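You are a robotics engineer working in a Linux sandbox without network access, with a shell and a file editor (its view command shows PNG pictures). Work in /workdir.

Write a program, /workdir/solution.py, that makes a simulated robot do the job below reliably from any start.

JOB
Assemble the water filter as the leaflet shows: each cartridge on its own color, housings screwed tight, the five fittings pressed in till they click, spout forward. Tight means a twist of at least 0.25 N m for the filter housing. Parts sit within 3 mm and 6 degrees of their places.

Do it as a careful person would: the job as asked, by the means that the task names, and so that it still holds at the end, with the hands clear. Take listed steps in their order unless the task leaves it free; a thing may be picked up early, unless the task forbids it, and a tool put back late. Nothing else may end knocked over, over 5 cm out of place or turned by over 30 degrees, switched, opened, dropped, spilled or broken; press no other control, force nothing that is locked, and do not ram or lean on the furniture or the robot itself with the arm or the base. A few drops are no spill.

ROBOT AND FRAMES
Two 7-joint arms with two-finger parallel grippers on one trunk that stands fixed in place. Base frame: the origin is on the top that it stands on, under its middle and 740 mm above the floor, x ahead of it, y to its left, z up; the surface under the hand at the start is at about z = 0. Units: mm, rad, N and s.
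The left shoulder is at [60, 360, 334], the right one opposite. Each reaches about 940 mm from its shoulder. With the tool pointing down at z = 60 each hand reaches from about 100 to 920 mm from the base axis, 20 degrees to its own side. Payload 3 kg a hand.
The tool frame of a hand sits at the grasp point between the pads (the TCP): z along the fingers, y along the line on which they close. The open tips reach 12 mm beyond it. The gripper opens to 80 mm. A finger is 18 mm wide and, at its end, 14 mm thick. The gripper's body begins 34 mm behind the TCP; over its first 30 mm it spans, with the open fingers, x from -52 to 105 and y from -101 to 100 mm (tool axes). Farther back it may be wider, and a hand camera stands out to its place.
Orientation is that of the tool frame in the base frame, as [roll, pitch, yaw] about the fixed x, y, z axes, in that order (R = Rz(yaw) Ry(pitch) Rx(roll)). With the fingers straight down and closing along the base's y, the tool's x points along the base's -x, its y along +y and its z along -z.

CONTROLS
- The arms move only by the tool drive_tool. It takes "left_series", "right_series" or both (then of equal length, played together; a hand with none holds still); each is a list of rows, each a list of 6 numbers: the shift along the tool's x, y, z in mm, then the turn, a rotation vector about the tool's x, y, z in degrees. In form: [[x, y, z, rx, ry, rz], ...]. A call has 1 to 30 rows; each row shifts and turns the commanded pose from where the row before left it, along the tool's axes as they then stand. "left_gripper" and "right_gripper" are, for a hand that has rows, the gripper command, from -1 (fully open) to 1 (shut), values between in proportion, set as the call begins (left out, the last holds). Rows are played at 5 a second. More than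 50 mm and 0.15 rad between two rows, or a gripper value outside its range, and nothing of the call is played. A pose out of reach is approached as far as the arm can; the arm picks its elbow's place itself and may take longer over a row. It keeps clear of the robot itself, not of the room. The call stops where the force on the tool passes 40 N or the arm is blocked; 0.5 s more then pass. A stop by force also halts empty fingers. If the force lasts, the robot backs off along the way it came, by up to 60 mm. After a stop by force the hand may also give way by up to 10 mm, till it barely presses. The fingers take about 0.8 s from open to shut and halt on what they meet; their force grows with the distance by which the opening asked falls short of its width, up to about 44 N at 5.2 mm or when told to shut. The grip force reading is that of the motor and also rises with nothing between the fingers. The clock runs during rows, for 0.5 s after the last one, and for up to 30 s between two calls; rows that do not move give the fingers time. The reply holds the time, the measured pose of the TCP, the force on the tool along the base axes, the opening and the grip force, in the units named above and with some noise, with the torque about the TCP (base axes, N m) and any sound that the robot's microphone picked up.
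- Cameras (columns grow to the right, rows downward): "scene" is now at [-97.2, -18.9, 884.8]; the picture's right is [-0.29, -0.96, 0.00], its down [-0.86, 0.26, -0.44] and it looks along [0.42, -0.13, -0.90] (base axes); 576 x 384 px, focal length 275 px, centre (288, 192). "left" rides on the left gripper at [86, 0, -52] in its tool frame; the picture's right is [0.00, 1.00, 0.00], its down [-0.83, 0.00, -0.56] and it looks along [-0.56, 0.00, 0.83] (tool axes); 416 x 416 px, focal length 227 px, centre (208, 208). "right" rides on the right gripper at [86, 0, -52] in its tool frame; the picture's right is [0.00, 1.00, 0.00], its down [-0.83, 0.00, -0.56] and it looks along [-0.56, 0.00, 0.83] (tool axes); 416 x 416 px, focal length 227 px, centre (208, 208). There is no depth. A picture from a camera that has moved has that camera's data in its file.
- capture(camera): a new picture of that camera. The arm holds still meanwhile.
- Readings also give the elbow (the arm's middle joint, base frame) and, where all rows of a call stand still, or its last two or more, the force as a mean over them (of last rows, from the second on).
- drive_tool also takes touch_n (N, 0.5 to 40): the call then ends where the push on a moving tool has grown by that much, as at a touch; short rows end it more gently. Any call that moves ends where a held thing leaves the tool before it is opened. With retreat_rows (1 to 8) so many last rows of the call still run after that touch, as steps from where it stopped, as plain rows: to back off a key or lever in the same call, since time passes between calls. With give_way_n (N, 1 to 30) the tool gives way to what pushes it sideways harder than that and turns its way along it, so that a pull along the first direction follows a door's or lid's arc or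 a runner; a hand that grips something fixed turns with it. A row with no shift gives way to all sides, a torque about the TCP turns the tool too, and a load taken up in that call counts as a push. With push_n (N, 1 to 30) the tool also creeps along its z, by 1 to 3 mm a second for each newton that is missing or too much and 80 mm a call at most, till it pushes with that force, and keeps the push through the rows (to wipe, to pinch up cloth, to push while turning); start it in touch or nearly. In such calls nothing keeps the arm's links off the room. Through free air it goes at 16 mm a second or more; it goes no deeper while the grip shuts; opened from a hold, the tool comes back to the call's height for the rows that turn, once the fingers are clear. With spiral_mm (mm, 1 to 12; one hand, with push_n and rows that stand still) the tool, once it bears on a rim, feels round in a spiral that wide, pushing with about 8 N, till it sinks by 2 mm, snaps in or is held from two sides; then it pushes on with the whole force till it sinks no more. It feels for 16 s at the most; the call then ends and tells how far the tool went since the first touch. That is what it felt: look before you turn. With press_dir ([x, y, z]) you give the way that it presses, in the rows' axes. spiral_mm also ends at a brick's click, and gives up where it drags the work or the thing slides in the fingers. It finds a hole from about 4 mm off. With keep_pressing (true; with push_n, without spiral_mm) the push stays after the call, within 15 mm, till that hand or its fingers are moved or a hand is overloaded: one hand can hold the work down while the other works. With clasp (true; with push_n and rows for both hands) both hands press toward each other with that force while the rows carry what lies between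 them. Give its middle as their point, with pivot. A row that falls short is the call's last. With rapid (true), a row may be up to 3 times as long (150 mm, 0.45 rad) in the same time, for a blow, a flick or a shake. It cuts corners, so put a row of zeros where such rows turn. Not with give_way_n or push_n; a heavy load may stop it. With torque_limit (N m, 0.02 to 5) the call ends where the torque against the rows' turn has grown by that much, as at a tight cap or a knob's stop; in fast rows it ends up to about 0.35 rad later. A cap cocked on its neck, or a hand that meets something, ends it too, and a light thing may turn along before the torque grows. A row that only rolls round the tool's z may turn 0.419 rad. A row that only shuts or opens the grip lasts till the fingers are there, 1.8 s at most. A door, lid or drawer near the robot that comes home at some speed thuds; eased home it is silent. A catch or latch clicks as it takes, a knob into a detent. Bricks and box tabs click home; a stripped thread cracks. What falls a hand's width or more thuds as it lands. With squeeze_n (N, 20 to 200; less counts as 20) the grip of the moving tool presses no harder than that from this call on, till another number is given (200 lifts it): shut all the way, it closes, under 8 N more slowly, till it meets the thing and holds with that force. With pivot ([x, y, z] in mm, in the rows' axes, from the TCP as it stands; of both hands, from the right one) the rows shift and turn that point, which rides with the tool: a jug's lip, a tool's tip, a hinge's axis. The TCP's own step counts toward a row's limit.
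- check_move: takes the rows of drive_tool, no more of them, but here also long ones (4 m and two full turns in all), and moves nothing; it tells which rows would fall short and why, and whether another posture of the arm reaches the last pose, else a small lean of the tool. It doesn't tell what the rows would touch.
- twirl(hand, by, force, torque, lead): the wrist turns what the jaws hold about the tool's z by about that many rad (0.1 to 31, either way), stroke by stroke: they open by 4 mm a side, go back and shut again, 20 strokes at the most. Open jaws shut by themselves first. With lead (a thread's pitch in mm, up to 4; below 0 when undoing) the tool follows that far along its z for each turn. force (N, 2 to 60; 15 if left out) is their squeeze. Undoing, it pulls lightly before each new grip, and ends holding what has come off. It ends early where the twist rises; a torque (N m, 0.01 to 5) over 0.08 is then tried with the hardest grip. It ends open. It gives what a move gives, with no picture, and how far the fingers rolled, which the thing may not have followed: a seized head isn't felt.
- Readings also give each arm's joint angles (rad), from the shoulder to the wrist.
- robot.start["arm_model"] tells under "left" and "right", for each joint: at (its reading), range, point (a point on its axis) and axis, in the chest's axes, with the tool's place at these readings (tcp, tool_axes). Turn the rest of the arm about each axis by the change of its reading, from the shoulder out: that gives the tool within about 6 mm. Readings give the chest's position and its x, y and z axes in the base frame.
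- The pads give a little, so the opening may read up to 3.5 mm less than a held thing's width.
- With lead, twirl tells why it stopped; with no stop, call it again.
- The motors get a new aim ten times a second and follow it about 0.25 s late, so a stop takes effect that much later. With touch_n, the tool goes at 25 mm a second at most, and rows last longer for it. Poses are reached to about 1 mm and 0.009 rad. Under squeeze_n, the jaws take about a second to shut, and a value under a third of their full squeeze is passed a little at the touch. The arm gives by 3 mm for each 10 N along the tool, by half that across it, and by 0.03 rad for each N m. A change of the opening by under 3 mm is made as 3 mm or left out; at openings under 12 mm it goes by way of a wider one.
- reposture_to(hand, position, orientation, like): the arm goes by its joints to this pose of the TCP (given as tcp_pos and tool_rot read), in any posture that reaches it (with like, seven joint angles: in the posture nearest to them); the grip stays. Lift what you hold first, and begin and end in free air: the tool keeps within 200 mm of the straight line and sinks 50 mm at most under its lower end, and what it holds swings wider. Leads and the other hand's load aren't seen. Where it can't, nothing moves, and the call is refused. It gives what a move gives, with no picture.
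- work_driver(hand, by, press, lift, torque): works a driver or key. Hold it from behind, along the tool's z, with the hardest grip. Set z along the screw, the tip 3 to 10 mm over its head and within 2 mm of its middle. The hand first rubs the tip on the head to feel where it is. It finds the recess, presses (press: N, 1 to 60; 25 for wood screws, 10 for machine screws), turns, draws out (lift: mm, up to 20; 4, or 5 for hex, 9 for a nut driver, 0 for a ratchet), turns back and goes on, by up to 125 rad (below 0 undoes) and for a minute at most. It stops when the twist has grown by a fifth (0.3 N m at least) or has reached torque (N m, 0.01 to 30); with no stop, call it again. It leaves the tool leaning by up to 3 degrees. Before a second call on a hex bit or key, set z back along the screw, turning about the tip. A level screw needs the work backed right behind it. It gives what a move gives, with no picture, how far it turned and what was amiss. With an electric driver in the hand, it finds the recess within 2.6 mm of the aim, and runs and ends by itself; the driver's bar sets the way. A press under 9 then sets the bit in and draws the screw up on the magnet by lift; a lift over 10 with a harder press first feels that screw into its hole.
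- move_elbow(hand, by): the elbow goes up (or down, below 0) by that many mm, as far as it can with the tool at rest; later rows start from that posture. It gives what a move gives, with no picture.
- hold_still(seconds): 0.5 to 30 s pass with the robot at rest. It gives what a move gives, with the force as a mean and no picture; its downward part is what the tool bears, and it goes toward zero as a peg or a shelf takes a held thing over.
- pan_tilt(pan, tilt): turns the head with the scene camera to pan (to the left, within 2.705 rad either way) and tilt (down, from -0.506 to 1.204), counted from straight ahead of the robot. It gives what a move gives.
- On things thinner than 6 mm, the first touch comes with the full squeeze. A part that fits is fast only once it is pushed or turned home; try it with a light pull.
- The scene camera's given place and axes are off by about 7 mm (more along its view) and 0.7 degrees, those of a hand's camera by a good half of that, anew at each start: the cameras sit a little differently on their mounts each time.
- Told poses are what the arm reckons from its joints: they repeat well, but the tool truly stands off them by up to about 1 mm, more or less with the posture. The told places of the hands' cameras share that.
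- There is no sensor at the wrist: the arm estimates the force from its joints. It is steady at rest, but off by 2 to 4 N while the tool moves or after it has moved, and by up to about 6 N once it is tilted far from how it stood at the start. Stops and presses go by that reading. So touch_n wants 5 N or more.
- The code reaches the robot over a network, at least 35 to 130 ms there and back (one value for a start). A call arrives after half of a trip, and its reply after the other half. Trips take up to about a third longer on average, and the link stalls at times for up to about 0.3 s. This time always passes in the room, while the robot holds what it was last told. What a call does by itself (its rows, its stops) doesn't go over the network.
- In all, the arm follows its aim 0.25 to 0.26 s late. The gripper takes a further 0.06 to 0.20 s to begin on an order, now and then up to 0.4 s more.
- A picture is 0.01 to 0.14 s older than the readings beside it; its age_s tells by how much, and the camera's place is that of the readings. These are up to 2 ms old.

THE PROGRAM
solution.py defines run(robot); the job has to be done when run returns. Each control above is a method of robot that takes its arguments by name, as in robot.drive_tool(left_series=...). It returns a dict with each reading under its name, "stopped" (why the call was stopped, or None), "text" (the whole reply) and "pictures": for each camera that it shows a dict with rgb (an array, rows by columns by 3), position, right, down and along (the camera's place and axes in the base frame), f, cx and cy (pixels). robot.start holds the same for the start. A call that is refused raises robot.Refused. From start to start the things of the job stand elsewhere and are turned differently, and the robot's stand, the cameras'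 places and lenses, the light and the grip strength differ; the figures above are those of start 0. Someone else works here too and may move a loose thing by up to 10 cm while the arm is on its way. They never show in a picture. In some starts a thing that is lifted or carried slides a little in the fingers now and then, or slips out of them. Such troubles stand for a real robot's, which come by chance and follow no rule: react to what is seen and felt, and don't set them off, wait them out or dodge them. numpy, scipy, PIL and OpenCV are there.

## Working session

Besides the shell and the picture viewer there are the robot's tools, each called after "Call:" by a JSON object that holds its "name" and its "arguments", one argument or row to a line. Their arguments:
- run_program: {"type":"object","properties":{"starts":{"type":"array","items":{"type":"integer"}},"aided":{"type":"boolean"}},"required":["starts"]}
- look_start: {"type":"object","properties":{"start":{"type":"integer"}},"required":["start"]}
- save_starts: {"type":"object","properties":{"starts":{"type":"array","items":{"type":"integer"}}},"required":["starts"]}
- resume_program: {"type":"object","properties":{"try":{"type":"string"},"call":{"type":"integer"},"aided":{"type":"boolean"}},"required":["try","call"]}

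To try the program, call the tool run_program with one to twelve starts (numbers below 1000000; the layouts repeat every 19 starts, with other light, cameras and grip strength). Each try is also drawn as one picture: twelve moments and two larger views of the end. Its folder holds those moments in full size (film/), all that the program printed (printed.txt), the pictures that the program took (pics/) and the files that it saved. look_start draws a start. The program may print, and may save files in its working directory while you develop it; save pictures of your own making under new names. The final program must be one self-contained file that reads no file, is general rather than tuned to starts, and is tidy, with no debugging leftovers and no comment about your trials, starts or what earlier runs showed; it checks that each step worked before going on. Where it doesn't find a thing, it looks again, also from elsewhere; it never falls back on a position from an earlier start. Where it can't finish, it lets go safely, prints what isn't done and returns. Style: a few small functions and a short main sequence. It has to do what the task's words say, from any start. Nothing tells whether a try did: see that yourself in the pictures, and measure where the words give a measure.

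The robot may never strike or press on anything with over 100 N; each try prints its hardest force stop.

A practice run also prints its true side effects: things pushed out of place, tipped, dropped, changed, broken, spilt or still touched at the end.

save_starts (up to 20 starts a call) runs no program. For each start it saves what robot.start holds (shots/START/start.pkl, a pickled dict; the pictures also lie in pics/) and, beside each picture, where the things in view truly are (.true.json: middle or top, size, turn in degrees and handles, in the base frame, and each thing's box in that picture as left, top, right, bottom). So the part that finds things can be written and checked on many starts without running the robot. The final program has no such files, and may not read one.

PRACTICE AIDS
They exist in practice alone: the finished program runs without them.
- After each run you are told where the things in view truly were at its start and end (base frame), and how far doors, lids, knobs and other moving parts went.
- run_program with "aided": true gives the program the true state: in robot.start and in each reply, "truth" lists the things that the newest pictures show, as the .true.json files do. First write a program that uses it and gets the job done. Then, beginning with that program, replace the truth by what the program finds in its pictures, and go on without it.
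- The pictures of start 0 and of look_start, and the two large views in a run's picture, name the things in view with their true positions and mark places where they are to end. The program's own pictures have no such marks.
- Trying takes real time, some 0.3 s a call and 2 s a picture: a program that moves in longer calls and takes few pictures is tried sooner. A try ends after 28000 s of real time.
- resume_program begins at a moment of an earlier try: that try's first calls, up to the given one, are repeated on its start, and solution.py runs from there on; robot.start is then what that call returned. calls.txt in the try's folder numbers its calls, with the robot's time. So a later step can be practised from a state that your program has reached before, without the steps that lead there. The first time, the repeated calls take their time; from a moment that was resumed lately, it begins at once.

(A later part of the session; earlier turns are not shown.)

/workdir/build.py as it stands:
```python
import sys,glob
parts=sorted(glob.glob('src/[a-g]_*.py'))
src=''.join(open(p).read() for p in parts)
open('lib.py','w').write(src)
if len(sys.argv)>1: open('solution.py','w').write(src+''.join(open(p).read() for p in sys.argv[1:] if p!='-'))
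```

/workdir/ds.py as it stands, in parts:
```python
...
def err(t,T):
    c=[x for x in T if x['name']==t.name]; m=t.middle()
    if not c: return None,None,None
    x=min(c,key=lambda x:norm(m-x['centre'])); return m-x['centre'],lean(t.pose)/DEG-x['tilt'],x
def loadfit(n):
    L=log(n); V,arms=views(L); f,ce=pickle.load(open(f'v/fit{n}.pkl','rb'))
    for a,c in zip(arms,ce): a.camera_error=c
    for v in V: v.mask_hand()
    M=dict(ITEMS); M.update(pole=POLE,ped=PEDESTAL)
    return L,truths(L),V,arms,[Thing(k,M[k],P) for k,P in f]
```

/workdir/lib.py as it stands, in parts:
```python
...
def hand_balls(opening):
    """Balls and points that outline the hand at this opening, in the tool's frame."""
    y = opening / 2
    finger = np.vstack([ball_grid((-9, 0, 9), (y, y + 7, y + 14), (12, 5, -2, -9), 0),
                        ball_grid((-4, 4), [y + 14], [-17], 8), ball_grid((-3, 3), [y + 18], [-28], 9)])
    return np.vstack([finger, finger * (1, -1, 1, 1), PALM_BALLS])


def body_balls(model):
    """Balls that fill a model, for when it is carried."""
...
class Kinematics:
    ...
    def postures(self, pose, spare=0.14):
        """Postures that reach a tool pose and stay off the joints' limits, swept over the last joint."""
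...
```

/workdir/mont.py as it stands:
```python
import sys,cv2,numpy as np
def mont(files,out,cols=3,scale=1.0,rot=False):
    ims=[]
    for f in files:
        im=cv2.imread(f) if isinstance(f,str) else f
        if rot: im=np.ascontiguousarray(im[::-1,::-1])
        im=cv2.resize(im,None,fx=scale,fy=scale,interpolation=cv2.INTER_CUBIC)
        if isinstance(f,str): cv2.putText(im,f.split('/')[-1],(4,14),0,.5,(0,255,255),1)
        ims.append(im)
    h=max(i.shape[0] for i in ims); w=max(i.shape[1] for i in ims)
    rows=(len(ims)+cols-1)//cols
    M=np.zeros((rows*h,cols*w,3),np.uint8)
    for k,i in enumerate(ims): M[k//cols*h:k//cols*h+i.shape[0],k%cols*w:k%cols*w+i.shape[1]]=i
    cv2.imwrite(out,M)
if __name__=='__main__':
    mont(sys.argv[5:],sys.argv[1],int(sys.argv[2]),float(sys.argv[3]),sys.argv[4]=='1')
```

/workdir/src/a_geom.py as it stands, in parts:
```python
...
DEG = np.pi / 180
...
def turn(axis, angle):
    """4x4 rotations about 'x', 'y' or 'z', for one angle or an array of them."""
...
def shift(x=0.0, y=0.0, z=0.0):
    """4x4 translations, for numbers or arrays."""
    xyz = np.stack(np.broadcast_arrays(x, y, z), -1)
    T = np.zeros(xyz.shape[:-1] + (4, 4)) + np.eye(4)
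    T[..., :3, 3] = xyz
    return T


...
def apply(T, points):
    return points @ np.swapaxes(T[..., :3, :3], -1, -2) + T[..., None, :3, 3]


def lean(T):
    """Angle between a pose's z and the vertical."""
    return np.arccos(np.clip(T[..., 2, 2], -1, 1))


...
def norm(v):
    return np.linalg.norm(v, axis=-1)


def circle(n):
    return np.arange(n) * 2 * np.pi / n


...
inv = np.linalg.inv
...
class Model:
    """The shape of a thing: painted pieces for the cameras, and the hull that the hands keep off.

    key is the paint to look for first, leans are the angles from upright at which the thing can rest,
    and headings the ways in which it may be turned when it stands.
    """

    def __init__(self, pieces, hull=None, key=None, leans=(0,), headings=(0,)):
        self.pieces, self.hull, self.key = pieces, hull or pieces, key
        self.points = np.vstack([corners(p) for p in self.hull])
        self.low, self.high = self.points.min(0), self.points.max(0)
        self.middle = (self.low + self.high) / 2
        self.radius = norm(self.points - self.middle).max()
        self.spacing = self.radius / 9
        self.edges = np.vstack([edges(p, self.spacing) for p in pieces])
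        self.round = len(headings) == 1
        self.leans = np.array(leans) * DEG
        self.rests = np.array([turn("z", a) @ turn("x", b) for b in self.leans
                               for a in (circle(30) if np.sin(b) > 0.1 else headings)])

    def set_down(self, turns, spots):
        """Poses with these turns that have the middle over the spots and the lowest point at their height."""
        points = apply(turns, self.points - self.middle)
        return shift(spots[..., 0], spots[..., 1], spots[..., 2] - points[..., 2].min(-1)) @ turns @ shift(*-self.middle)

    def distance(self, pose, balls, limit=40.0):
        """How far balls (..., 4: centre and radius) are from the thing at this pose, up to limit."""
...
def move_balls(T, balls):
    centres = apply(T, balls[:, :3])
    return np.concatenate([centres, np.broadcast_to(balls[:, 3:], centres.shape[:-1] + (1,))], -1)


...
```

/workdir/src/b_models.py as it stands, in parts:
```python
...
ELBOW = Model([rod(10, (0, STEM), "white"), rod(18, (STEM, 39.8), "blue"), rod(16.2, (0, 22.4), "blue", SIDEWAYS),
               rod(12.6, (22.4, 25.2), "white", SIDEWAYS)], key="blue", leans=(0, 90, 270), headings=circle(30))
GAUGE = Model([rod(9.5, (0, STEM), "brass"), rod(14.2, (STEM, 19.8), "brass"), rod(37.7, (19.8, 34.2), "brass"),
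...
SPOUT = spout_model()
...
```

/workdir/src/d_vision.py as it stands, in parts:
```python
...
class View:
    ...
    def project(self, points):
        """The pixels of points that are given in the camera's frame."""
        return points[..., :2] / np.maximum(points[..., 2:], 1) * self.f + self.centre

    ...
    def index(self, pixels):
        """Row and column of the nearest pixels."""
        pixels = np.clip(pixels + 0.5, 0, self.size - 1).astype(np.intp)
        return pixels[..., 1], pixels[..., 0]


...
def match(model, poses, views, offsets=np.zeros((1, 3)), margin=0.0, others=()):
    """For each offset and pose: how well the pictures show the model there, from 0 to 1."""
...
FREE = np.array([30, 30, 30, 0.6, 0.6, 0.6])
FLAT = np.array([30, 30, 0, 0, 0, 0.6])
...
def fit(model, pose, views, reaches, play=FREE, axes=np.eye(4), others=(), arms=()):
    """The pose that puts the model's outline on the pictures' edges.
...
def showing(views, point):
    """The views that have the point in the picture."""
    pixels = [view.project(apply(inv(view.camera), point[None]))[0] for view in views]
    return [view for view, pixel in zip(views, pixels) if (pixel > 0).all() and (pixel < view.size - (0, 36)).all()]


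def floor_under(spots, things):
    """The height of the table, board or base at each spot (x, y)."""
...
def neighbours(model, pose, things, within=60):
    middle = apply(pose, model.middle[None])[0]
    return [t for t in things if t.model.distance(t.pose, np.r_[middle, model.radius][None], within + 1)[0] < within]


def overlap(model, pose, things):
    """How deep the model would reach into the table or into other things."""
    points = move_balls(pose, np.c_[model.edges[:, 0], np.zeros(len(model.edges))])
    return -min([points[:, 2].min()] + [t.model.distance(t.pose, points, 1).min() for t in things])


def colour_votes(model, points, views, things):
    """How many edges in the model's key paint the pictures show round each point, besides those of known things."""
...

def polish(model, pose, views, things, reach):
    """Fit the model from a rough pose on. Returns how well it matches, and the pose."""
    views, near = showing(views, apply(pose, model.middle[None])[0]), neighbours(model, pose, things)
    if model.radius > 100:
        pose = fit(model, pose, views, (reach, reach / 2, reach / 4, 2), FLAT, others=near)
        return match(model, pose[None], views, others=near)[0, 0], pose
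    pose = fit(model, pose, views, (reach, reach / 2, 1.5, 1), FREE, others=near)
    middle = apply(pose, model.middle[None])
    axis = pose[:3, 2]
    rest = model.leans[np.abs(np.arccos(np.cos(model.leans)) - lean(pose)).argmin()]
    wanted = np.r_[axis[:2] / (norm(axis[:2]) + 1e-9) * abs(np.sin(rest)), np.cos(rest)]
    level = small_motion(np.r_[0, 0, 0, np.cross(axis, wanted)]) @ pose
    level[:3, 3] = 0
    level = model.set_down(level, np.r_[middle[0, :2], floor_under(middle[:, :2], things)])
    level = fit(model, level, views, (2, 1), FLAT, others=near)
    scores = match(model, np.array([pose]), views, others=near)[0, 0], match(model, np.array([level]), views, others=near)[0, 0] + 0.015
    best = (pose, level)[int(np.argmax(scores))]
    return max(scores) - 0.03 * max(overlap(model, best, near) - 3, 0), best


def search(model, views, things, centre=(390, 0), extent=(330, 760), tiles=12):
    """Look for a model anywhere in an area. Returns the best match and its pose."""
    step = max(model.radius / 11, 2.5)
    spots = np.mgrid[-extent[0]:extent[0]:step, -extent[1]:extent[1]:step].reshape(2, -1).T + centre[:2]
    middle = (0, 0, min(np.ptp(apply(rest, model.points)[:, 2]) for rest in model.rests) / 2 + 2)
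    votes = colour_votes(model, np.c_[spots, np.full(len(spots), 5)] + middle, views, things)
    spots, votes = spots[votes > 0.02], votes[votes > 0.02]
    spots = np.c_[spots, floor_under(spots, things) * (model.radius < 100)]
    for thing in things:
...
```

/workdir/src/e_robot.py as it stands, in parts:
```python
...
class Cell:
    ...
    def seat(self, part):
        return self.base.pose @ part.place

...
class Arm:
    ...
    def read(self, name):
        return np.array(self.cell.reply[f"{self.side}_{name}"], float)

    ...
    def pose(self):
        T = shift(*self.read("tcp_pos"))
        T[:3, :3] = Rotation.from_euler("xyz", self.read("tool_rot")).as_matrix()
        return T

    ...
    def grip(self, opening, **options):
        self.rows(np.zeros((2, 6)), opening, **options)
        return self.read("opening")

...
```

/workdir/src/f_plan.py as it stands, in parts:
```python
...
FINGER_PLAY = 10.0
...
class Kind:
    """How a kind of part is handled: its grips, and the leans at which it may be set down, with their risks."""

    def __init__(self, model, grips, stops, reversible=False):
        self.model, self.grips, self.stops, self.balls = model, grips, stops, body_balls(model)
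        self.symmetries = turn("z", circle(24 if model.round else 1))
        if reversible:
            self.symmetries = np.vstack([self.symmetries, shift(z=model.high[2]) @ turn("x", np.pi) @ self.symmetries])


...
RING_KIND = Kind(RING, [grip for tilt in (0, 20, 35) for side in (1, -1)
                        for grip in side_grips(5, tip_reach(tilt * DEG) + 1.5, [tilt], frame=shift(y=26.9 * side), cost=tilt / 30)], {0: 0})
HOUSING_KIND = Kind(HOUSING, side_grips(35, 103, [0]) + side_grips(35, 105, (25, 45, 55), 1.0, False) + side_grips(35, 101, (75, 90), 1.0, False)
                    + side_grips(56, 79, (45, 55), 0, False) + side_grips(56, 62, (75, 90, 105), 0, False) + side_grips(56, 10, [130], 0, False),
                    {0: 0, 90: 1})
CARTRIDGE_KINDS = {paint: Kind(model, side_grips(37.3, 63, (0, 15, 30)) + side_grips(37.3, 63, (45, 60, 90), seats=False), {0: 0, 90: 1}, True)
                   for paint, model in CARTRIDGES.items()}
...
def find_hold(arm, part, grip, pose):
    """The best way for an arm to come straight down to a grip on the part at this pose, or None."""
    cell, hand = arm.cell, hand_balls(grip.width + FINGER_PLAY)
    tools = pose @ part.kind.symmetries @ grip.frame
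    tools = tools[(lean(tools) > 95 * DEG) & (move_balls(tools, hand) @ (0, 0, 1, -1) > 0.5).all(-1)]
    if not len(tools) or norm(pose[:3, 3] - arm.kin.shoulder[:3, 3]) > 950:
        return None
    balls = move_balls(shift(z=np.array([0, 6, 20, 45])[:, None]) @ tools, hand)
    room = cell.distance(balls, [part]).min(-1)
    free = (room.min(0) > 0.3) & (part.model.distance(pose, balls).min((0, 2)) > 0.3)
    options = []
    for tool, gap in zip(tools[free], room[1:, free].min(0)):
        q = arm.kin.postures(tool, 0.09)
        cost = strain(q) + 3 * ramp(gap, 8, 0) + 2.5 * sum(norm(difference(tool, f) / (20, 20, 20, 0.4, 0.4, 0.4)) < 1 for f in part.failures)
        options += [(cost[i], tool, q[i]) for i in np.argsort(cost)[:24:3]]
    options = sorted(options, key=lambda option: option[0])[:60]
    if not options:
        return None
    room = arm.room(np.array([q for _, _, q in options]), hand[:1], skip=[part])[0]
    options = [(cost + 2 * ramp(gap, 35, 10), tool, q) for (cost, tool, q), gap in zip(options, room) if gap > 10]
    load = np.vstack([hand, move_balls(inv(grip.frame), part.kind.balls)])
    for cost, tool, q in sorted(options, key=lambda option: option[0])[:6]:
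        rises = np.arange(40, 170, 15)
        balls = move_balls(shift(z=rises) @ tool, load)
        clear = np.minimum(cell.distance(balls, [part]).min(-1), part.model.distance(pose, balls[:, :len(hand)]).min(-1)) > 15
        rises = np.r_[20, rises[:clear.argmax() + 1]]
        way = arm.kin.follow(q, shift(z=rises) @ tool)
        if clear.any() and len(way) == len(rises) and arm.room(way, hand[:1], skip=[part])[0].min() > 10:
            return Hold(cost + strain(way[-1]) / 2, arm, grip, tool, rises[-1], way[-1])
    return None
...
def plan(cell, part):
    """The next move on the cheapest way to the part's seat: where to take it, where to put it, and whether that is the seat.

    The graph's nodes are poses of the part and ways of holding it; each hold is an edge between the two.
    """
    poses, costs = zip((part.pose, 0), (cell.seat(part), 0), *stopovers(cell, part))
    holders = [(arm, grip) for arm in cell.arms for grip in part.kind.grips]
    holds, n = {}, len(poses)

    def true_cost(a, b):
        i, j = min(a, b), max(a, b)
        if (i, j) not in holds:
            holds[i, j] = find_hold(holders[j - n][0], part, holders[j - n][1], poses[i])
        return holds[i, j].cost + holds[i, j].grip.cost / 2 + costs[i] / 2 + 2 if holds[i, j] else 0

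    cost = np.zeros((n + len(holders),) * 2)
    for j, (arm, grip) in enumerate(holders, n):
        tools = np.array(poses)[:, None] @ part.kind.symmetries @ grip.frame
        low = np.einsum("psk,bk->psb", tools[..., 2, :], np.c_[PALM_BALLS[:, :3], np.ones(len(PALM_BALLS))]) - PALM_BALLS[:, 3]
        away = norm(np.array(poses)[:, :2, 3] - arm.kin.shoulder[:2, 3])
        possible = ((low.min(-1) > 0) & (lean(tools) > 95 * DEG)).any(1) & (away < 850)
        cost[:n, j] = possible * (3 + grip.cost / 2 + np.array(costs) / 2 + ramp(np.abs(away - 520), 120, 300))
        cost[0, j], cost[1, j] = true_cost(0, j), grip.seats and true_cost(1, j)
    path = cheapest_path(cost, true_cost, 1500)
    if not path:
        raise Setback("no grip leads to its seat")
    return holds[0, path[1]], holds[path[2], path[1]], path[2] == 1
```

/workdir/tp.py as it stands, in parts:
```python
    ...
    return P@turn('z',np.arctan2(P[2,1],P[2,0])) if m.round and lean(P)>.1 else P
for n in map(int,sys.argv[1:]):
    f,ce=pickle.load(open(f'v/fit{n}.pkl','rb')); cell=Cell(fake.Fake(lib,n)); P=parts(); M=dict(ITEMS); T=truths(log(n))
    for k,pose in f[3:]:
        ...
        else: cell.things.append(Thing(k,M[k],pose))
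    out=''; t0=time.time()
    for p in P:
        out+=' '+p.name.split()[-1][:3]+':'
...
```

```bash
cd /workdir && export OMP_NUM_THREADS=1 && python3 - <<'E'
p='/workdir/src/f_plan.py'; s=open(p).read()
s=s.replace('''    """How a kind of part is handled: its grips, and the leans at which it may be set down, with their risks."""

    def __init__(self, model, grips, stops, reversible=False):
        self.model, self.grips, self.stops, self.balls = model, grips, stops, body_balls(model)
''','''    """How a kind of part is handled.

    stops are the leans at which it may be set down, each with its risk; above is how high over its seat
    the hand takes it before it is pushed, screwed or let go.
    """

    def __init__(self, model, grips, stops, above=0.0, reversible=False):
        self.model, self.grips, self.stops, self.above, self.balls = model, grips, stops, above, body_balls(model)
''')
s=s.replace("cost=tilt / 30)], {0: 0})","cost=tilt / 30)], {0: 0}, 14)")
s=s.replace('''                    {0: 0, 90: 1})''','''                    {0: 0, 90: 1}, 6)''')
s=s.replace("{0: 0, 90: 1}, True)","{0: 0, 90: 1}, reversible=True)")
s=s.replace("(cell.seat(part), 0), *stop","(shift(z=part.kind.above) @ cell.seat(part), 0), *stop")
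open(p,'w').write(s)
s=open('tp.py').read()
s=s.replace("for n in map(int,sys.argv[1:]):\n","def setup(n):\n").replace("    out=''; t0=time.time()\n","    return cell,P\ndef why(arm,part,grip,pose):\n"+'''    cell, hand = arm.cell, hand_balls(grip.width + FINGER_PLAY)
    tools = pose @ part.kind.symmetries @ grip.frame
    tools = tools[(lean(tools) > 95 * DEG) & (move_balls(tools, hand) @ (0, 0, 1, -1) > 0.5).all(-1)]
    if not len(tools): return '-'
    balls = move_balls(shift(z=np.array([0, 6, 20, 45])[:, None]) @ tools, hand)
    room = cell.distance(balls, [part]).min((0,2)); own=part.model.distance(pose, balls).min((0, 2))
    if room.max()<.3:
        b=balls[:,room.argmax()]; t=min((t for t in cell.things if t is not part),key=lambda t:t.model.distance(t.pose,b).min()); return f'{t.name.split()[-1]}{room.max():.0f}'
    if own[room>.3].max()<.3: return 'own%.0f'%own.max()
    q=np.vstack([arm.kin.postures(t,.09) for t in tools[(room>.3)&(own>.3)]])
    if not len(q): return 'ik'
    r=arm.room(q,hand[:1],skip=[part])[0]
    if r.max()<10: return 'link%.0f'%r.max()
    h=find_hold(arm,part,grip,pose)
    return 'OK%.1f'%h.cost if h else 'rise'
def table(cell,p,pose):
    for arm in cell.arms: print(' ',p.name,np.round(pose[:3,3]),np.round(pose[:3,2],1),arm.side,' '.join(f"{np.arccos(-g.frame[2,2])/DEG:.0f}/{g.width:.0f}:{w}" for g in p.kind.grips if (w:=why(arm,p,g,pose))!='-'))
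for n in map(int,sys.argv[1:] if __name__=='__main__' else []):
    cell,P=setup(n); out=''; t0=time.time()
''')
open('tp.py','w').write(s)
E
python3 build.py; cat > t.py <<'E'
from tp import *
cell,P=setup(1)
for p in P:
    if p.name in('inlet elbow','flush stopper') or p is P[0]:
        table(cell,p,p.pose); table(cell,p,shift(z=p.kind.above)@cell.seat(p))
    p.pose=cell.seat(p)
cell,P=setup(0)
for p in P:
    if p.name in('inlet elbow','filter housing'):
        table(cell,p,p.pose)
    p.pose=cell.seat(p)
E
python3 t.py
```

```text
  seal ring [238. 585.  18.] [0. 0. 1.] left 0/5:OK1.2 0/5:OK1.2 20/5:OK0.7 20/5:OK1.1 20/5:OK0.7 20/5:OK0.6 35/5:OK0.2 35/5:OK0.3 35/5:OK0.2 35/5:OK0.3
  seal ring [238. 585.  18.] [0. 0. 1.] right 0/5:ik 0/5:ik 20/5:ik 20/5:ik 20/5:ik 20/5:ik 35/5:ik 35/5:ik 35/5:ik 35/5:ik
  seal ring [335. 236.  53.] [0. 0. 1.] left 0/5:base-1 0/5:base-1 20/5:OK3.7 20/5:OK4.0 20/5:OK3.6 20/5:OK3.7 35/5:base-1 35/5:base-1 35/5:base-1 35/5:base-1
  seal ring [335. 236.  53.] [0. 0. 1.] right 0/5:base-1 0/5:base-1 20/5:OK2.6 20/5:OK2.6 20/5:OK2.6 20/5:OK2.6 35/5:base-1 35/5:base-1 35/5:base-1 35/5:base-1
  inlet elbow [ 207. -308.   19.] [ 0.3  1.  -0. ] left 110/34:link-12 90/34:spout-0 75/34:spout-22 60/34:spout-28 45/34:spout-30 60/34:spout-28 75/34:spout-22 90/34:spout-0 110/34:link-11 135/34:pedestal-21 90/40:pedestal-31 90/40:pedestal-14 90/40:pedestal-14 90/40:board-7 90/40:board-7 90/40:board-5 90/40:board-5 90/40:board-6 90/40:board-6 90/40:spout-23 90/40:spout-23 90/40:spout-30 115/18:pedestal-19 90/18:link6 65/18:spout-17 65/18:spout-17 90/18:link6 115/18:pedestal-19
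  inlet elbow [ 207. -308.   19.] [ 0.3  1.  -0. ] right 110/34:rise 90/34:spout-0 75/34:spout-22 60/34:spout-28 45/34:spout-30 60/34:spout-28 75/34:spout-22 90/34:spout-0 110/34:link3 135/34:pedestal-21 90/40:pedestal-31 90/40:pedestal-14 90/40:pedestal-14 90/40:board-7 90/40:board-7 90/40:board-5 90/40:board-5 90/40:board-6 90/40:board-6 90/40:spout-23 90/40:spout-23 90/40:spout-30 115/18:pedestal-19 90/18:rise 65/18:spout-17 65/18:spout-17 90/18:rise 115/18:pedestal-19
  inlet elbow [261. 258.  41.] [0. 0. 1.] left 60/34:housing-49 45/34:housing-39 30/34:housing-19 15/34:housing-11 0/34:housing-14 15/34:housing-7 30/34:ik 45/34:ik 60/34:ik 75/34:link-90 60/34:ik 45/34:ik 30/34:ik 15/34:rise 0/34:housing-5 15/34:housing-16 30/34:housing-21 45/34:housing-39 60/34:housing-49 75/34:housing-42 65/18:base-2 65/18:base-2 65/18:base-2 65/18:base-2 65/18:base-4 65/18:housing-13 65/18:housing-40 65/18:housing-36 65/18:housing-47 65/18:housing-47 65/18:housing-37 65/18:housing-15
  inlet elbow [261. 258.  41.] [0. 0. 1.] right 60/34:housing-49 45/34:housing-39 30/34:housing-19 15/34:housing-11 0/34:housing-14 15/34:housing-7 30/34:link-33 45/34:link-21 60/34:link-26 75/34:link-50 60/34:link-26 45/34:link-21 30/34:link-33 15/34:link-9 0/34:housing-5 15/34:housing-16 30/34:housing-21 45/34:housing-39 60/34:housing-49 75/34:housing-42 65/18:base-2 65/18:base-2 65/18:base-2 65/18:base-2 65/18:base-4 65/18:housing-13 65/18:housing-40 65/18:housing-36 65/18:housing-47 65/18:housing-47 65/18:housing-37 65/18:housing-15
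  flush stopper [ 346. -334.    8.] [-0.8  0.6  0.1] left 110/22:board-4 90/22:board-4 75/22:board-4 60/22:spout-17 45/22:spout-35 60/22:spout-17 75/22:board-4 90/22:board-4 110/22:board-4 90/32:spout-10 90/32:spout-10
  flush stopper [ 346. -334.    8.] [-0.8  0.6  0.1] right 110/22:board-4 90/22:board-4 75/22:board-4 60/22:spout-17 45/22:spout-35 60/22:spout-17 75/22:board-4 90/22:board-4 110/22:board-4 90/32:spout-10 90/32:spout-10
  flush stopper [261. 146.  41.] [0. 0. 1.] left 60/22:OK3.3 45/22:OK2.3 30/22:OK2.4 15/22:OK2.2 0/22:housing-9 15/22:housing-10 30/22:OK3.5 45/22:OK2.2 60/22:OK3.6 75/22:rise
  flush stopper [261. 146.  41.] [0. 0. 1.] right 60/22:OK4.8 45/22:rise 30/22:rise 15/22:OK1.5 0/22:housing-9 15/22:housing-10 30/22:OK0.9 45/22:OK0.0 60/22:OK1.2 75/22:link0
  filter housing [ 405. -226.   29.] [ 0.6 -0.8 -0. ] left 55/35:leaflet-18 45/35:leaflet-19 55/35:leaflet-18 90/35:board-2 75/35:leaflet-4 75/35:leaflet-4 90/35:board-2 55/56:leaflet-6 45/56:leaflet-15 55/56:leaflet-6 105/56:own-0 90/56:OK1.4 75/56:own-0 75/56:own-0 90/56:OK1.4 105/56:own-5 130/56:own5
  filter housing [ 405. -226.   29.] [ 0.6 -0.8 -0. ] right 55/35:leaflet-18 45/35:leaflet-19 55/35:leaflet-18 90/35:board-2 75/35:leaflet-4 75/35:leaflet-4 90/35:board-2 55/56:leaflet-6 45/56:leaflet-15 55/56:leaflet-6 105/56:own-0 90/56:OK2.0 75/56:own-0 75/56:own-0 90/56:OK2.0 105/56:own-5 130/56:own5
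  filter housing [ 458. -601.   37.] [-0.6  0.8  0. ] left 55/35:housing-22 45/35:housing-26 25/35:housing-34 45/35:housing-26 55/35:housing-22 90/35:own4 75/35:housing-5 75/35:housing-5 90/35:ik 55/56:housing-11 45/56:housing-22 45/56:housing-22 55/56:housing-11 105/56:own-0 90/56:ik 75/56:own-0 75/56:board-4 90/56:housing-3 105/56:own-5 130/56:ik 130/56:ik
  filter housing [ 458. -601.   37.] [-0.6  0.8  0. ] right 55/35:housing-22 45/35:housing-26 25/35:housing-34 45/35:housing-26 55/35:housing-22 90/35:own4 75/35:housing-5 75/35:housing-5 90/35:OK1.2 55/56:housing-11 45/56:housing-22 45/56:housing-22 55/56:housing-11 105/56:own-0 90/56:OK0.1 75/56:own-0 75/56:board-4 90/56:housing-3 105/56:own-5 130/56:OK0.0 130/56:OK0.0
  filter housing [ 395. -455.   10.] [0. 0. 1.] left 0/35:ik 55/35:OK0.0 45/35:OK0.0 25/35:OK2.0 25/35:OK2.2 45/35:OK0.2 55/35:OK0.0 75/35:OK0.0 75/35:OK0.0 55/56:OK0.1 45/56:OK0.0 45/56:OK1.8 55/56:OK0.2 75/56:own-0
  filter housing [ 395. -455.   10.] [0. 0. 1.] right 0/35:OK2.3 55/35:OK0.0 45/35:OK0.0 25/35:OK0.0 25/35:OK0.0 45/35:OK0.0 55/35:OK0.0 75/35:OK0.0 75/35:OK0.0 55/56:OK0.0 45/56:OK0.0 45/56:OK0.0 55/56:OK0.0 75/56:own-0
  inlet elbow [ 247. -459.   23.] [-1.   0.   0.1] left 90/40:spout-32 90/40:spout-21 90/40:spout-11 90/40:spout-9 90/40:spout-16 90/40:board-7 90/40:spout-11 90/40:board-7 90/40:spout-8 90/40:board-7 90/40:board-7 90/40:board-7 90/40:knob-8 115/18:spout-23 90/18:spout-31 65/18:spout-28 115/18:spout-17 90/18:spout-24 65/18:spout-23 90/18:board-9 65/18:board-11 65/18:spout-28 90/18:spout-31 115/18:spout-23 65/18:spout-23 90/18:spout-24 115/18:spout-17 65/18:board-11 90/18:board-9
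  inlet elbow [ 247. -459.   23.] [-1.   0.   0.1] right 90/40:spout-32 90/40:spout-21 90/40:spout-11 90/40:spout-9 90/40:spout-16 90/40:board-7 90/40:spout-11 90/40:board-7 90/40:spout-8 90/40:board-7 90/40:board-7 90/40:board-7 90/40:knob-8 115/18:spout-23 90/18:spout-31 65/18:spout-28 115/18:spout-17 90/18:spout-24 65/18:spout-23 90/18:board-9 65/18:board-11 65/18:spout-28 90/18:spout-31 115/18:spout-23 65/18:spout-23 90/18:spout-24 115/18:spout-17 65/18:board-11 90/18:board-9
```

```bash
cd /workdir && ls v | head -80; ls pics | head
```

```text
a.png
all.txt
b.png
fit0.pkl
fit1.pkl
fit10.pkl
fit11.pkl
fit12.pkl
fit13.pkl
fit14.pkl
fit15.pkl
fit16.pkl
fit17.pkl
fit18.pkl
fit2.pkl
fit3.pkl
fit4.pkl
fit5.pkl
fit6.pkl
fit7.pkl
fit8.pkl
fit9.pkl
o1
o2
s0.png
sc0.png
sc1.png
```

```bash
cd /workdir && export OMP_NUM_THREADS=1 && cat > t.py <<'E'
from ds import *
L,T,V,arms,things=loadfit(3)
lf=[t for t in things if 'leaflet' in t.name][0]
F=lf.pose@shift(-96, 0, 6) @ turn("y", 30 * DEG)
ys,zs=np.meshgrid(np.arange(210,-210,-.33),np.arange(297,0,-.33))
P=apply(F,np.stack([0*ys,ys,zs],-1).reshape(-1,3))
best=[]
for v in V:
    c=apply(inv(v.camera),P); uv=v.project(c); ok=(uv>0).all(1)&(uv<415).all(1)&(c[:,2]>0)
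    best.append((ok.mean()/np.median(c[:,2]),v,uv))
_,v,uv=max(best,key=lambda x:x[0])
cv2.imwrite('v/a.png',cv2.remap(v.rgb[...,::-1],np.float32(uv.reshape(*ys.shape,2)),None,cv2.INTER_CUBIC))
E
python3 t.py
```

```text
(no output)
```

View /workdir/v/a.png

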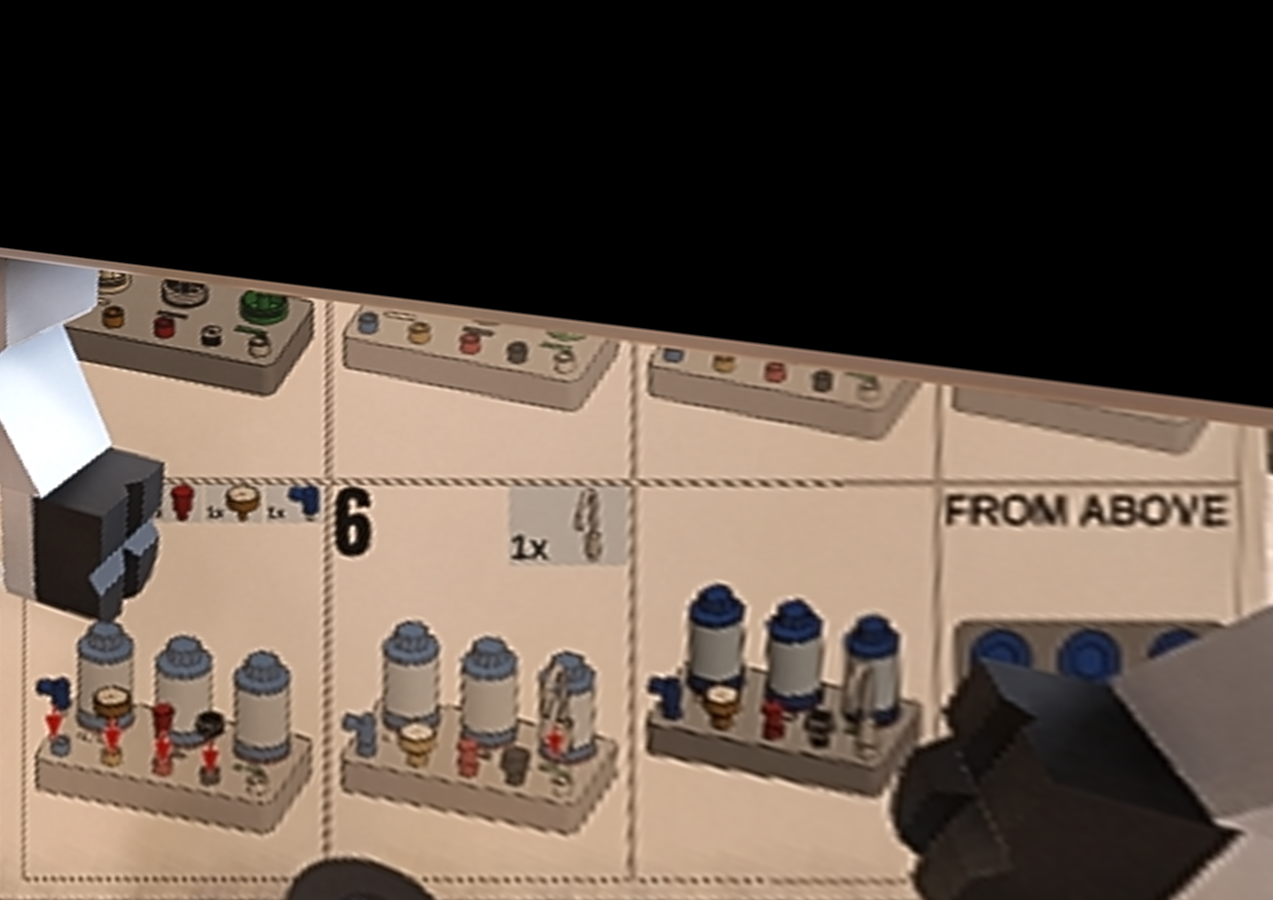

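```bash
cd /workdir && export OMP_NUM_THREADS=1 && python3 - <<'E'
p='/workdir/src/d_vision.py'; s=open(p).read()
a=s.index("def polish("); b=s.index("def search(")
s=s[:a]+'''def settle(model, pose, things):
    """The pose raised or lowered until the model just touches what is under it."""
    points = apply(pose, model.points)
    floor = np.min([floor_under(points[:, :2] + aside, things) for aside in ((2, 2), (2, -2), (-2, 2), (-2, -2))], 0)
    return shift(z=(floor - points[:, 2]).max()) @ pose


def at_rest(model, pose, things):
    """The nearest pose in which the model can lie on a level floor."""
    up, middle = pose[2, :3], apply(pose, model.middle[None])
    ups = np.array([(0, np.sin(a), np.cos(a)) for a in model.leans])
    if model.round:
        ups = ups @ turn("z", np.arctan2(-up[0], up[1]))[:3, :3].T
    level = np.eye(4)
    level[:3, :3] = Rotation.align_vectors([(0, 0, 1)], [pose[:3, :3] @ ups[(ups @ up).argmax()]])[0].as_matrix() @ pose[:3, :3]
    return model.set_down(level, np.r_[middle[0, :2], floor_under(middle[:, :2], things)])


def polish(model, pose, views, things, reach):
    """Fit the model from a rough pose on. Returns how well it matches, and the pose.

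    The model is taken to lie level unless it matches better askew, and there is something to lean on.
    """
    views, near = showing(views, apply(pose, model.middle[None])[0]), neighbours(model, pose, things)
    if model.radius > 100:
        pose = fit(model, pose, views, (reach, reach / 2, reach / 4, 2), FLAT, others=near)
        return match(model, pose[None], views, others=near)[0, 0], pose
    free = fit(model, pose, views, (reach, reach / 2, 1.5, 1), FREE, others=near)
    level = fit(model, at_rest(model, free, near), views, (3, 2, 1), FLAT, others=near)
    for _ in range(2):
        free = fit(model, settle(model, free, near), views, (1.5,), FREE * (1, 1, 0, 1, 1, 1), others=near)
    propped = overlap(model, shift(z=6) @ at_rest(model, free, near), near) > -3 or np.ptp(floor_under(apply(free, model.points)[:, :2], near)) > 3
    return max(((match(model, pose[None], views, others=near)[0, 0] - doubt - 0.03 * max(overlap(model, pose, near) - 2, 0), pose)
                for pose, doubt in ((level, 0), (free, 0.03 if propped else 0.15))), key=lambda result: result[0])


'''+s[b:]
open(p,'w').write(s)
p='/workdir/src/a_geom.py'; s=open(p).read()
s=s.replace('''    key is the paint to look for first, leans are the angles from upright at which the thing can rest,
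    and headings the ways in which it may be turned when it stands.
    """

    def __init__(self, pieces, hull=None, key=None, leans=(0,), headings=(0,)):''','''    key is the paint to look for first, leans are the angles from upright at which the thing can rest,
    headings the ways in which it may be turned when it stands, and askew further turns to look for.
    """

    def __init__(self, pieces, hull=None, key=None, leans=(0,), headings=(0,), askew=()):''')
s=s.replace('''                               for a in (circle(30) if np.sin(b) > 0.1 else headings)])''','''                               for a in (circle(30) if np.sin(b) > 0.1 else headings)]
                              + [turn("z", a) @ tilted for tilted in askew for a in circle(20)])''')
open(p,'w').write(s)
p='/workdir/src/b_models.py'; s=open(p).read()
s=s.replace('''key="blue", leans=(0, 90, 270), headings=circle(30))''','''key="blue", leans=(0, 90, 180, 270), headings=circle(30),
              askew=[turn("x", np.pi / 2) @ turn("z", roll * DEG) for roll in (45, 90, 135)])''')
open(p,'w').write(s)
E
python3 build.py; cat > tc.py <<'E'
"close view search test"
from ds import *
import time,sys
for n in map(int,sys.argv[2:]):
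    L,T,V,arms,things=loadfit(n); t0=time.time(); out=''
    for t in things[7:]:
        if not any(k in t.name for k in sys.argv[1].split(',')): continue
        x=err(t,T)[2]; c=np.array(x['centre'])
        C=[v for v in V if v.tag==t.name and norm(v.project(apply(inv(v.camera),c[None]))[0]-208)<15]
        if not C or t.model in(SPOUT,): continue
        t1=time.time(); sc,P=search(t.model,C,[o for o in things if o is not t],c+(7,-5,0),(45,45))
        if P is None: out+=f' {t.name} NONE'; continue
        t.pose=P; d,dl,x=err(t,T); bad=norm(d)>2.2 or abs(dl)>3
        out+=f" {t.name.split()[-1][:3]}{sc*100:.0f}"+(f"!{d.round()}{dl:.0f}" if bad else '')+(f'[{time.time()-t1:.0f}s]' if time.time()-t1>3 else '')
    print(n,'%.0fs'%(time.time()-t0),out,flush=True)
    pickle.dump(([(t.name,t.pose) for t in things],[a.camera_error for a in arms]),open(f'v/fit{n}.pkl','wb'))
E
cat > par.sh <<'E'
# par.sh "cmd" : runs cmd on all layouts with two processes
export OMP_NUM_THREADS=1
$1 0 2 4 6 8 10 12 14 16 18 > v/o1 2>&1 &
$1 1 3 5 7 9 11 13 15 17 > v/o2 2>&1; wait; cat v/o1 v/o2 | sort -n -s
E
bash par.sh "python3 tc.py hous,cart,ring,gauge,stop,elbow,knob"
```

```text
0 4s  hou44 hou38 hou34![-2. -1.  0.]1 car70![-1.  2. -0.]0 car66 car47 rin78![-2.  2. -1.]0 rin59![-5. -0. -1.]0 rin77![-1.  2. -1.]0 gau35 kno36![-4.  0. -0.]0
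1 4s  hou62 hou51![-2.  1.  1.]1 hou49 car70 car72 car42 seal ring NONE seal ring NONE seal ring NONE gau53 sto75 kno57
2 9s  hou41 hou48 hou44 car74 car49 car47 rin84 rin81 seal ring NONE gau35 sto53 elb43![-2. -1.  0.]0 kno46
3 6s  hou51 hou43 hou51 car68 car73 car58 rin12![-22.  43.  -9.]0 seal ring NONE gau66 sto53 elb65 kno71
4 7s  hou51 hou26![-1. -9. -1.]0 hou18![-13.  -9.   9.]-10 car81 car70 car60 rin81![-1.  2. -1.]0 rin83 rin77 gau59 elb54![-2.  2.  0.]0 kno83
5 7s  hou53 hou45 hou41 car67 car82 car37 seal ring NONE rin5![10. 43. -9.]0 gau40 elb57![-1.  0.  2.]5 kno82
6 6s  hou52 hou45 hou48 car75 car86 car49 rin82![ 3. -1. -1.]0 rin83 rin83 sto74 elb52 kno57
7 7s  hou56 hou54 hou48 car61 car63 car70 seal ring NONE rin78 rin83 gau60 sto83![ 0.  3. -0.]-0 elb59![1. 2. 0.]0 kno50
8 7s  hou52![ 2. -2. -1.]0 hou51![ 3. -0. -1.]0 hou47![ 3. -1. -1.]0 car62 car64 car57 rin9![-24. -24.  17.]78 gau65 sto84 elb60 kno63![4. 1. 0.]13
9 6s  hou57 hou43![0. 3. 0.]1 hou47 car74 car77 car10![ 28.  22. -19.]92 rin85 gau52![2. 2. 1.]0 sto81 elb74![ 0. -1.  2.]-7 kno52![-1.  3.  0.]9
10 6s  hou44 hou50 hou28![-5. -8. -1.]0 car56 car73 car69 rin77 rin80 sto71![1. 2. 1.]-1 elb45 kno62
11 7s  hou47 hou47 hou53 car64 car86 car68 seal ring NONE rin83 rin83 gau38 sto82 elb52 kno70
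12 7s  hou46 hou40![3. 0. 0.]0 hou47![ 2.  2. -1.]0 car72 car59![-8. -2. 12.]-18 car27![ 2.  1. -0.]0 rin83 rin85 gau41![ 2.  2. -0.]9 elb37![-0. -1.  1.]4 kno75![4. 0. 0.]14
13 3s  hou52 hou50 hou29![-7. -6. -1.]0 car59 car71 car61 seal ring NONE rin83 rin33![-8. -6. -9.]0 sto78 kno60
14 6s  hou53 hou48 hou41 car68 car81 car60 rin82![ 1. -4. -1.]0 rin79 rin9![-17.  43.  -9.]0 gau49 sto47![ 0. -3.  1.]-1 elb64 kno48
15 9s  hou49![ 1.  2. -1.]-2 hou44 hou41![ 1.  3. -1.]0 car65![-1.  2. -0.]0 car74![-2.  3.  0.]1 car58 seal ring NONE rin81 rin81![-1.  3. -1.]0 gau32 elb53 kno42![-5. -2. -4.]58
16 7s  hou49 hou46 hou47 car70 car68 car50 rin84 rin84 rin83 gau42![-2.  0. -1.]0 sto79![-1.  2.  1.]-6 elb54 kno76
17 7s  hou29![ 7.  9. -1.]0 hou54![ 2. -2. -1.]0 hou44 car66![ 2. -1. -0.]0 car78 car18![ 22.  22. -20.]90 rin74![ 2. -1. -1.]0 rin77![ 2. -1. -1.]0 rin77 gau68![ 2. -3.  1.]-0 sto63![ 3. -1.  1.]-1 elb61![ 1. -2.  0.]0 kno56
18 7s  hou44![ 1.  3. -1.]0 hou13![22. 14. -1.]0 hou47![ 1.  3. -1.]0 car69 car64![ 2.  3. -0.]0 car69 seal ring NONE rin16![ 5. -6. -1.]3 seal ring NONE gau39![-0.  3. -1.]0 sto44![0. 3. 1.]-1 elb71 kno42![ 1.  3. -0.]0
```

```bash
cd /workdir && export OMP_NUM_THREADS=1 && python3 - <<'E'
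p='/workdir/src/d_vision.py'; s=open(p).read()
a=s.index("def search(")
s=s[:a]+'''def higher(*results):
    return max(results, key=lambda result: result[0])


def spots_round(model, centre, extent):
    step = max(model.radius / 11, 2.5)
    return np.mgrid[-extent[0]:extent[0]:step, -extent[1]:extent[1]:step].reshape(2, -1).T + centre[:2], step


def search_near(model, views, things, centre, best=(0, None)):
    """Try all the ways in which the model can lie about a spot. Returns the best match and its pose."""
    reach = 0.7 * model.radius + 8
    spots, step = spots_round(model, centre, (reach, reach))
    spots = spots[norm(spots - centre[:2]) < reach]
    spots = np.c_[spots, floor_under(spots, things) * (model.radius < 100)]
    origin = np.median(spots, 0)
    poses = model.set_down(model.rests, origin)
    scores = match(model, poses, showing(views, origin + (0, 0, 10)), spots - origin, 0.7 * step)
    tried = []
    for i, j in zip(*np.unravel_index(np.argsort(-scores, None)[:400], scores.shape)):
        if len(tried) == 4 or scores[i, j] < max(0.6 * best[0], 0.72 * scores.max(), 0.15):
            break
        pose = shift(*spots[i] - origin) @ poses[j]
        points = apply(pose, model.points[::4] * ((0, 0, 1) if model.round else 1))
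        if all(norm(points - other).max() > 0.35 * model.radius for other in tried) and overlap(model, pose, things) < 14:
            tried.append(points)
            best = higher(best, polish(model, pose, views, things, 2 * step))
    return best


def search(model, views, things, centre, extent):
    """Look for a model anywhere in an area, first where most of its key paint shows."""
    spots = spots_round(model, centre, extent)[0]
    height = min(np.ptp(apply(rest, model.points)[:, 2]) for rest in model.rests) / 2 + 7
    points = np.c_[spots, np.full(len(spots), height)]
    votes = colour_votes(model, points, views, things)
    points, votes = points[votes > 0.02], votes[votes > 0.02]
    for thing in (t for t in things if t.model.radius < 100):
        votes[thing.model.distance(thing.pose, np.c_[points, 0 * votes], 1) < 0] = 0
    best = (0, None)
    for count in range(12):
        if not votes.any() or best[0] > 0.7 - 0.03 * count:
            break
        peak = points[votes.argmax()]
        votes[norm(points - peak) < 0.7 * model.radius + 8] = 0
        best = search_near(model, views, things, peak, best)
    return best
'''
s=s.replace('''    return max(((match(model, pose[None], views, others=near)[0, 0] - doubt - 0.03 * max(overlap(model, pose, near) - 2, 0), pose)
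                for pose, doubt in ((level, 0), (free, 0.03 if propped else 0.15))), key=lambda result: result[0])''','''    return higher(*((match(model, pose[None], views, others=near)[0, 0] - doubt - 0.03 * max(overlap(model, pose, near) - 2, 0), pose)
                    for pose, doubt in ((level, 0), (free, 0.03 if propped else 0.15))))''')
open(p,'w').write(s)
E
python3 build.py; bash par.sh "python3 tv.py" | cut -c1-330; sed -i 's/sc,P=search(t.model,C,\[o for o in things if o is not t\],c+(7,-5,0),(45,45))/sc,P=search_near(t.model,C,[o for o in things if o is not t],c+(5,-4,0))/' tc.py;  bash par.sh "python3 tc.py hous,cart,ring,gauge,stop,elbow,knob"
```

```text
0 45s  base42 peg64 rib57 leaf49 hous64 hous56 hous50 min68 car71 sed58 ring86 ring86 ring86 gaug53 stop79 elbo61 knob66 hint19,9/29 spou29![ 0.  1. 11.]1
1 41s  base59 peg66 rib58 leaf55 hous66 hous59 hous63 min67 car72 sed56 ring84 ring85 ring83 gaug68 stop81 elbo73 knob75 hint28,11/30 spou29![18. 22. 12.]-2
2 49s  base38 peg56 rib59 leaf50 hous62 hous60 hous56 min68 car54 sed51 ring84 ring85 ring83 gaug73 stop75 elbo55 knob56 hint24,10/30 spou30![ 0.  0. 11.]1
3 54s  base56 peg65 rib55 leaf41 hous62 hous57 hous56 min70 car61 sed40 ring86 ring84 ring85 gaug81 stop83 elbo68 knob56 hint28,10/27 spou27![-1. -1. 11.]1
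4 51s  base50 peg63 rib61 leaf42 hous61 hous62 hous58 min79 car76 sed54 ring85 ring87 ring81 gaug73 stop70 elbo63 knob73 hint25,10/28 spou27![-1. -0. 11.]1
5 51s  base44 peg57 rib49 leaf44 hous60 hous63 hous53 min60 car72 sed36 ring78 ring71 ring75 gaug60 stop72 elbo53 knob75 hint30,11/29 spou29![-1. -0. 12.]-0
6 50s  base45 peg63 rib54 leaf42 hous66 hous61 hous65 min73 car84 sed57 ring85 ring79 ring84 gaug76 stop77 elbo67 knob58 hint28,11/27 spou28![ 1. -1. 12.]-0
7 42s  base52 peg64 rib56 leaf48 hous69 hous63 hous62 min67 car66 sed54 ring86 ring85 ring84 gaug67 stop88 elbo67 knob72 hint30,12/32 spou30![ 0.  0. 12.]-0
8 54s  base42 peg61 rib48 leaf38 hous60 hous58 hous55 min59 car52 sed53 ring73 ring70 ring76 gaug71 stop80 elbo69 knob56 hint27,11/26 spou28
9 42s  base61 peg64 rib55 leaf55 hous65 hous62 hous55 min68 car68 sed47 ring87 ring87 ring86 gaug64 stop80 elbo64 knob75 hint31,12/30 spou30![ 1. -0. 12.]1
10 50s  base46 peg62 rib57 leaf44 hous56 hous55 hous63 min66 car71 sed52 ring84 ring82 ring83 gaug68 stop72 elbo57 knob65 hint30,11/22 spou30![ 0. -0. 11.]0
11 47s  base54 peg62 rib59 leaf43 hous56 hous56 hous56 min70 car78 sed60 ring85 ring86 ring84 gaug75 stop66 elbo59 knob80![ 3. -4. -1.]33 hint22,12/36 spou34![-1. -1. 12.]-0
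12 48s  base52 peg64 rib49 leaf47 hous61 hous51 hous55 min69 car83 sed60 ring86 ring86 ring84 gaug78 stop80 elbo62 knob79 hint29,11/24 spou28
13 46s  base47 peg65 rib59 leaf46 hous63 hous69 hous60 min70 car79 sed42 ring84 ring83 ring81 gaug75 stop82 elbo67 knob74 hint28,11/33 spou33
14 61s  base45 peg64 rib58 leaf40 hous62 hous57 hous56 min70 car74 sed56 ring86 ring83 ring82 gaug73 stop71 elbo64 knob41![-5.  7.  4.]-45 hint25,11/31 spou31![-0. -1. 11.]1
15 43s  base57 peg52 rib51 leaf37 hous61 hous56 hous54 min65 car67 sed62 ring79 ring73 ring81 gaug74 stop71 elbo52 knob59![-3. -7. -1.]48 hint20,12/33 spou34![-0. -0. 12.]-0
16 40s  base47 peg59 rib55 leaf47 hous65 hous62 hous53 min67 car59 sed63 ring80 ring82 ring82 gaug65 stop81 elbo69 knob87 hint21,9/32 spou32
17 50s  base34 peg64 rib55 leaf50 hous64 hous60 hous56 min67 car74 sed40 ring80 ring77 ring75 gaug75 stop77 elbo67 knob48![-0.  2.  2.]-14 hint23,8/33 spou33
18 47s  base39 peg62 rib59 leaf43 hous64 hous68 hous62 min68 car80 sed63 ring87 ring87 ring84 gaug72 stop59 elbo70 knob57 hint23,12/30 spou29![ 1. -1. 12.]1
Still running in the background as job /tmp/bash_jobs.1000/ef91b9dea585 (pid 3136).
```

```bash
tail -19 /tmp/bash_jobs.1000/ef91b9dea585/stdout
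```

```text
0 3s  hou44 hou39![-2.  0. -1.]0 hou35![-3. -1.  0.]1 car70![-1.  2. -0.]0 car68 car47 rin80![-2.  2. -1.]0 rin59![-5.  0. -1.]0 rin80![-1.  2. -1.]0 gau35 kno36![-4.  0. -0.]0
1 3s  hou61 hou49 hou50![-2.  1.  1.]1 car69 car73 car41 rin82 rin83 rin82![-1.  2. -1.]0 gau52 sto75 kno57
2 6s  hou41 hou48![-1. -2. -1.]0 hou44 car76 car49 car46 rin83 rin82 rin82 gau36 sto54 elb43![-2. -1.  0.]0 kno40![ 6.  4. -4.]58
3 5s  hou50 hou45 hou50 car69 car73 car56 rin83 rin84 gau66 sto53 elb65 kno71
4 5s  hou43 hou52 hou40 car81 car72 car60 rin83 rin83 rin51 gau58 elb54![-2.  2.  0.]0 kno82
5 5s  hou53 hou46 hou41 car67 car83 car37 rin81 rin82 gau40 elb57![-1.  0.  2.]5 kno81
6 5s  hou53 hou48 hou45 car73 car86 car49 rin82![ 3. -1. -1.]0 rin83 rin83 sto74 elb53 kno57
7 5s  hou58 hou53 hou47 car62 car65 car70 rin83 rin78 rin83 gau61 sto83![ 0.  3. -0.]0 elb59![1. 2. 0.]0 kno50
8 5s  hou53![ 2. -2.  0.]1 hou51![ 3. -0. -1.]0 hou47![ 3. -1. -1.]0 car62 car62 car58 rin79 gau65 sto82 elb59 kno62![ 2. -1. -0.]0
9 6s  hou58 hou44![1. 3. 0.]1 hou47 car74 car76 car5![ 19.  -9. -20.]90 rin85 gau51![2. 2. 1.]-0 sto81 elb72![ 0. -1.  2.]-7 kno54
10 5s  hou44 hou48 hou50 car56 car75 car69 rin82 rin81 sto71![1. 2. 1.]-1 elb44 kno62
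11 5s  hou53 hou46 hou46 car63 car85 car68 rin83 rin84 rin82 gau39 sto84 elb52 kno70
12 6s  hou46 hou40![3. 0. 0.]0 hou46![ 2.  2. -1.]0 car72 car57![-8. -1. 12.]19 car27![ 2.  1. -0.]0 rin82 rin85 gau41![ 2.  2. -0.]9 elb39![-0. -1.  1.]4 kno77![4. 0. 0.]14
13 3s  hou52 hou51 hou45 car60 car71 car62 rin82 rin82 rin82 sto76 kno61![-3. -2. -2.]44
14 5s  hou53 hou48 hou40 car68 car82 car60 rin80![ 1. -4. -1.]0 rin79 rin82 gau49 sto53![-0. -3.  1.]-1 elb64 kno48
15 6s  hou44 hou40![ 1.  3. -1.]0 hou48 car65![-1.  2. -0.]0 car74![-2.  3. -0.]0 car58 rin79![ 0.  3. -1.]0 rin81 rin81![-1.  3. -1.]0 gau33 elb52 kno43![-5. -3. -4.]58
16 6s  hou44 hou50 hou47 car69 car68 car39![ 23. -19.   2.]1 rin85 rin84 rin84 gau42![-2.  0. -1.]0 sto81![-1.  2.  1.]-1 elb54 kno79![2. 1. 0.]14
17 5s  hou44 hou47![ 3. -0. -1.]0 hou54![ 2. -2. -1.]0 car66![ 2. -1. -0.]0 car79 car16![ 22.  21. -20.]90 rin75![ 2. -2.  1.]1 rin78![ 2. -1. -1.]0 rin78 gau68![ 2. -3.  1.]0 sto62![ 3. -1.  1.]-1 elb61![ 1. -2.  0.]0 kno55
18 6s  hou45![ 1.  3. -1.]0 hou12![22. 14. -1.]0 hou49![ 1.  3. -1.]0 car69 car63![2. 3. 0.]0 car68 rin83![-1.  3. -1.]0 rin14![ 5. -5. -1.]3 rin81 gau40![-0.  3. -1.]0 sto48![-0.  3.  1.]-1 elb71 kno43![ 0.  3. 15.]175
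```

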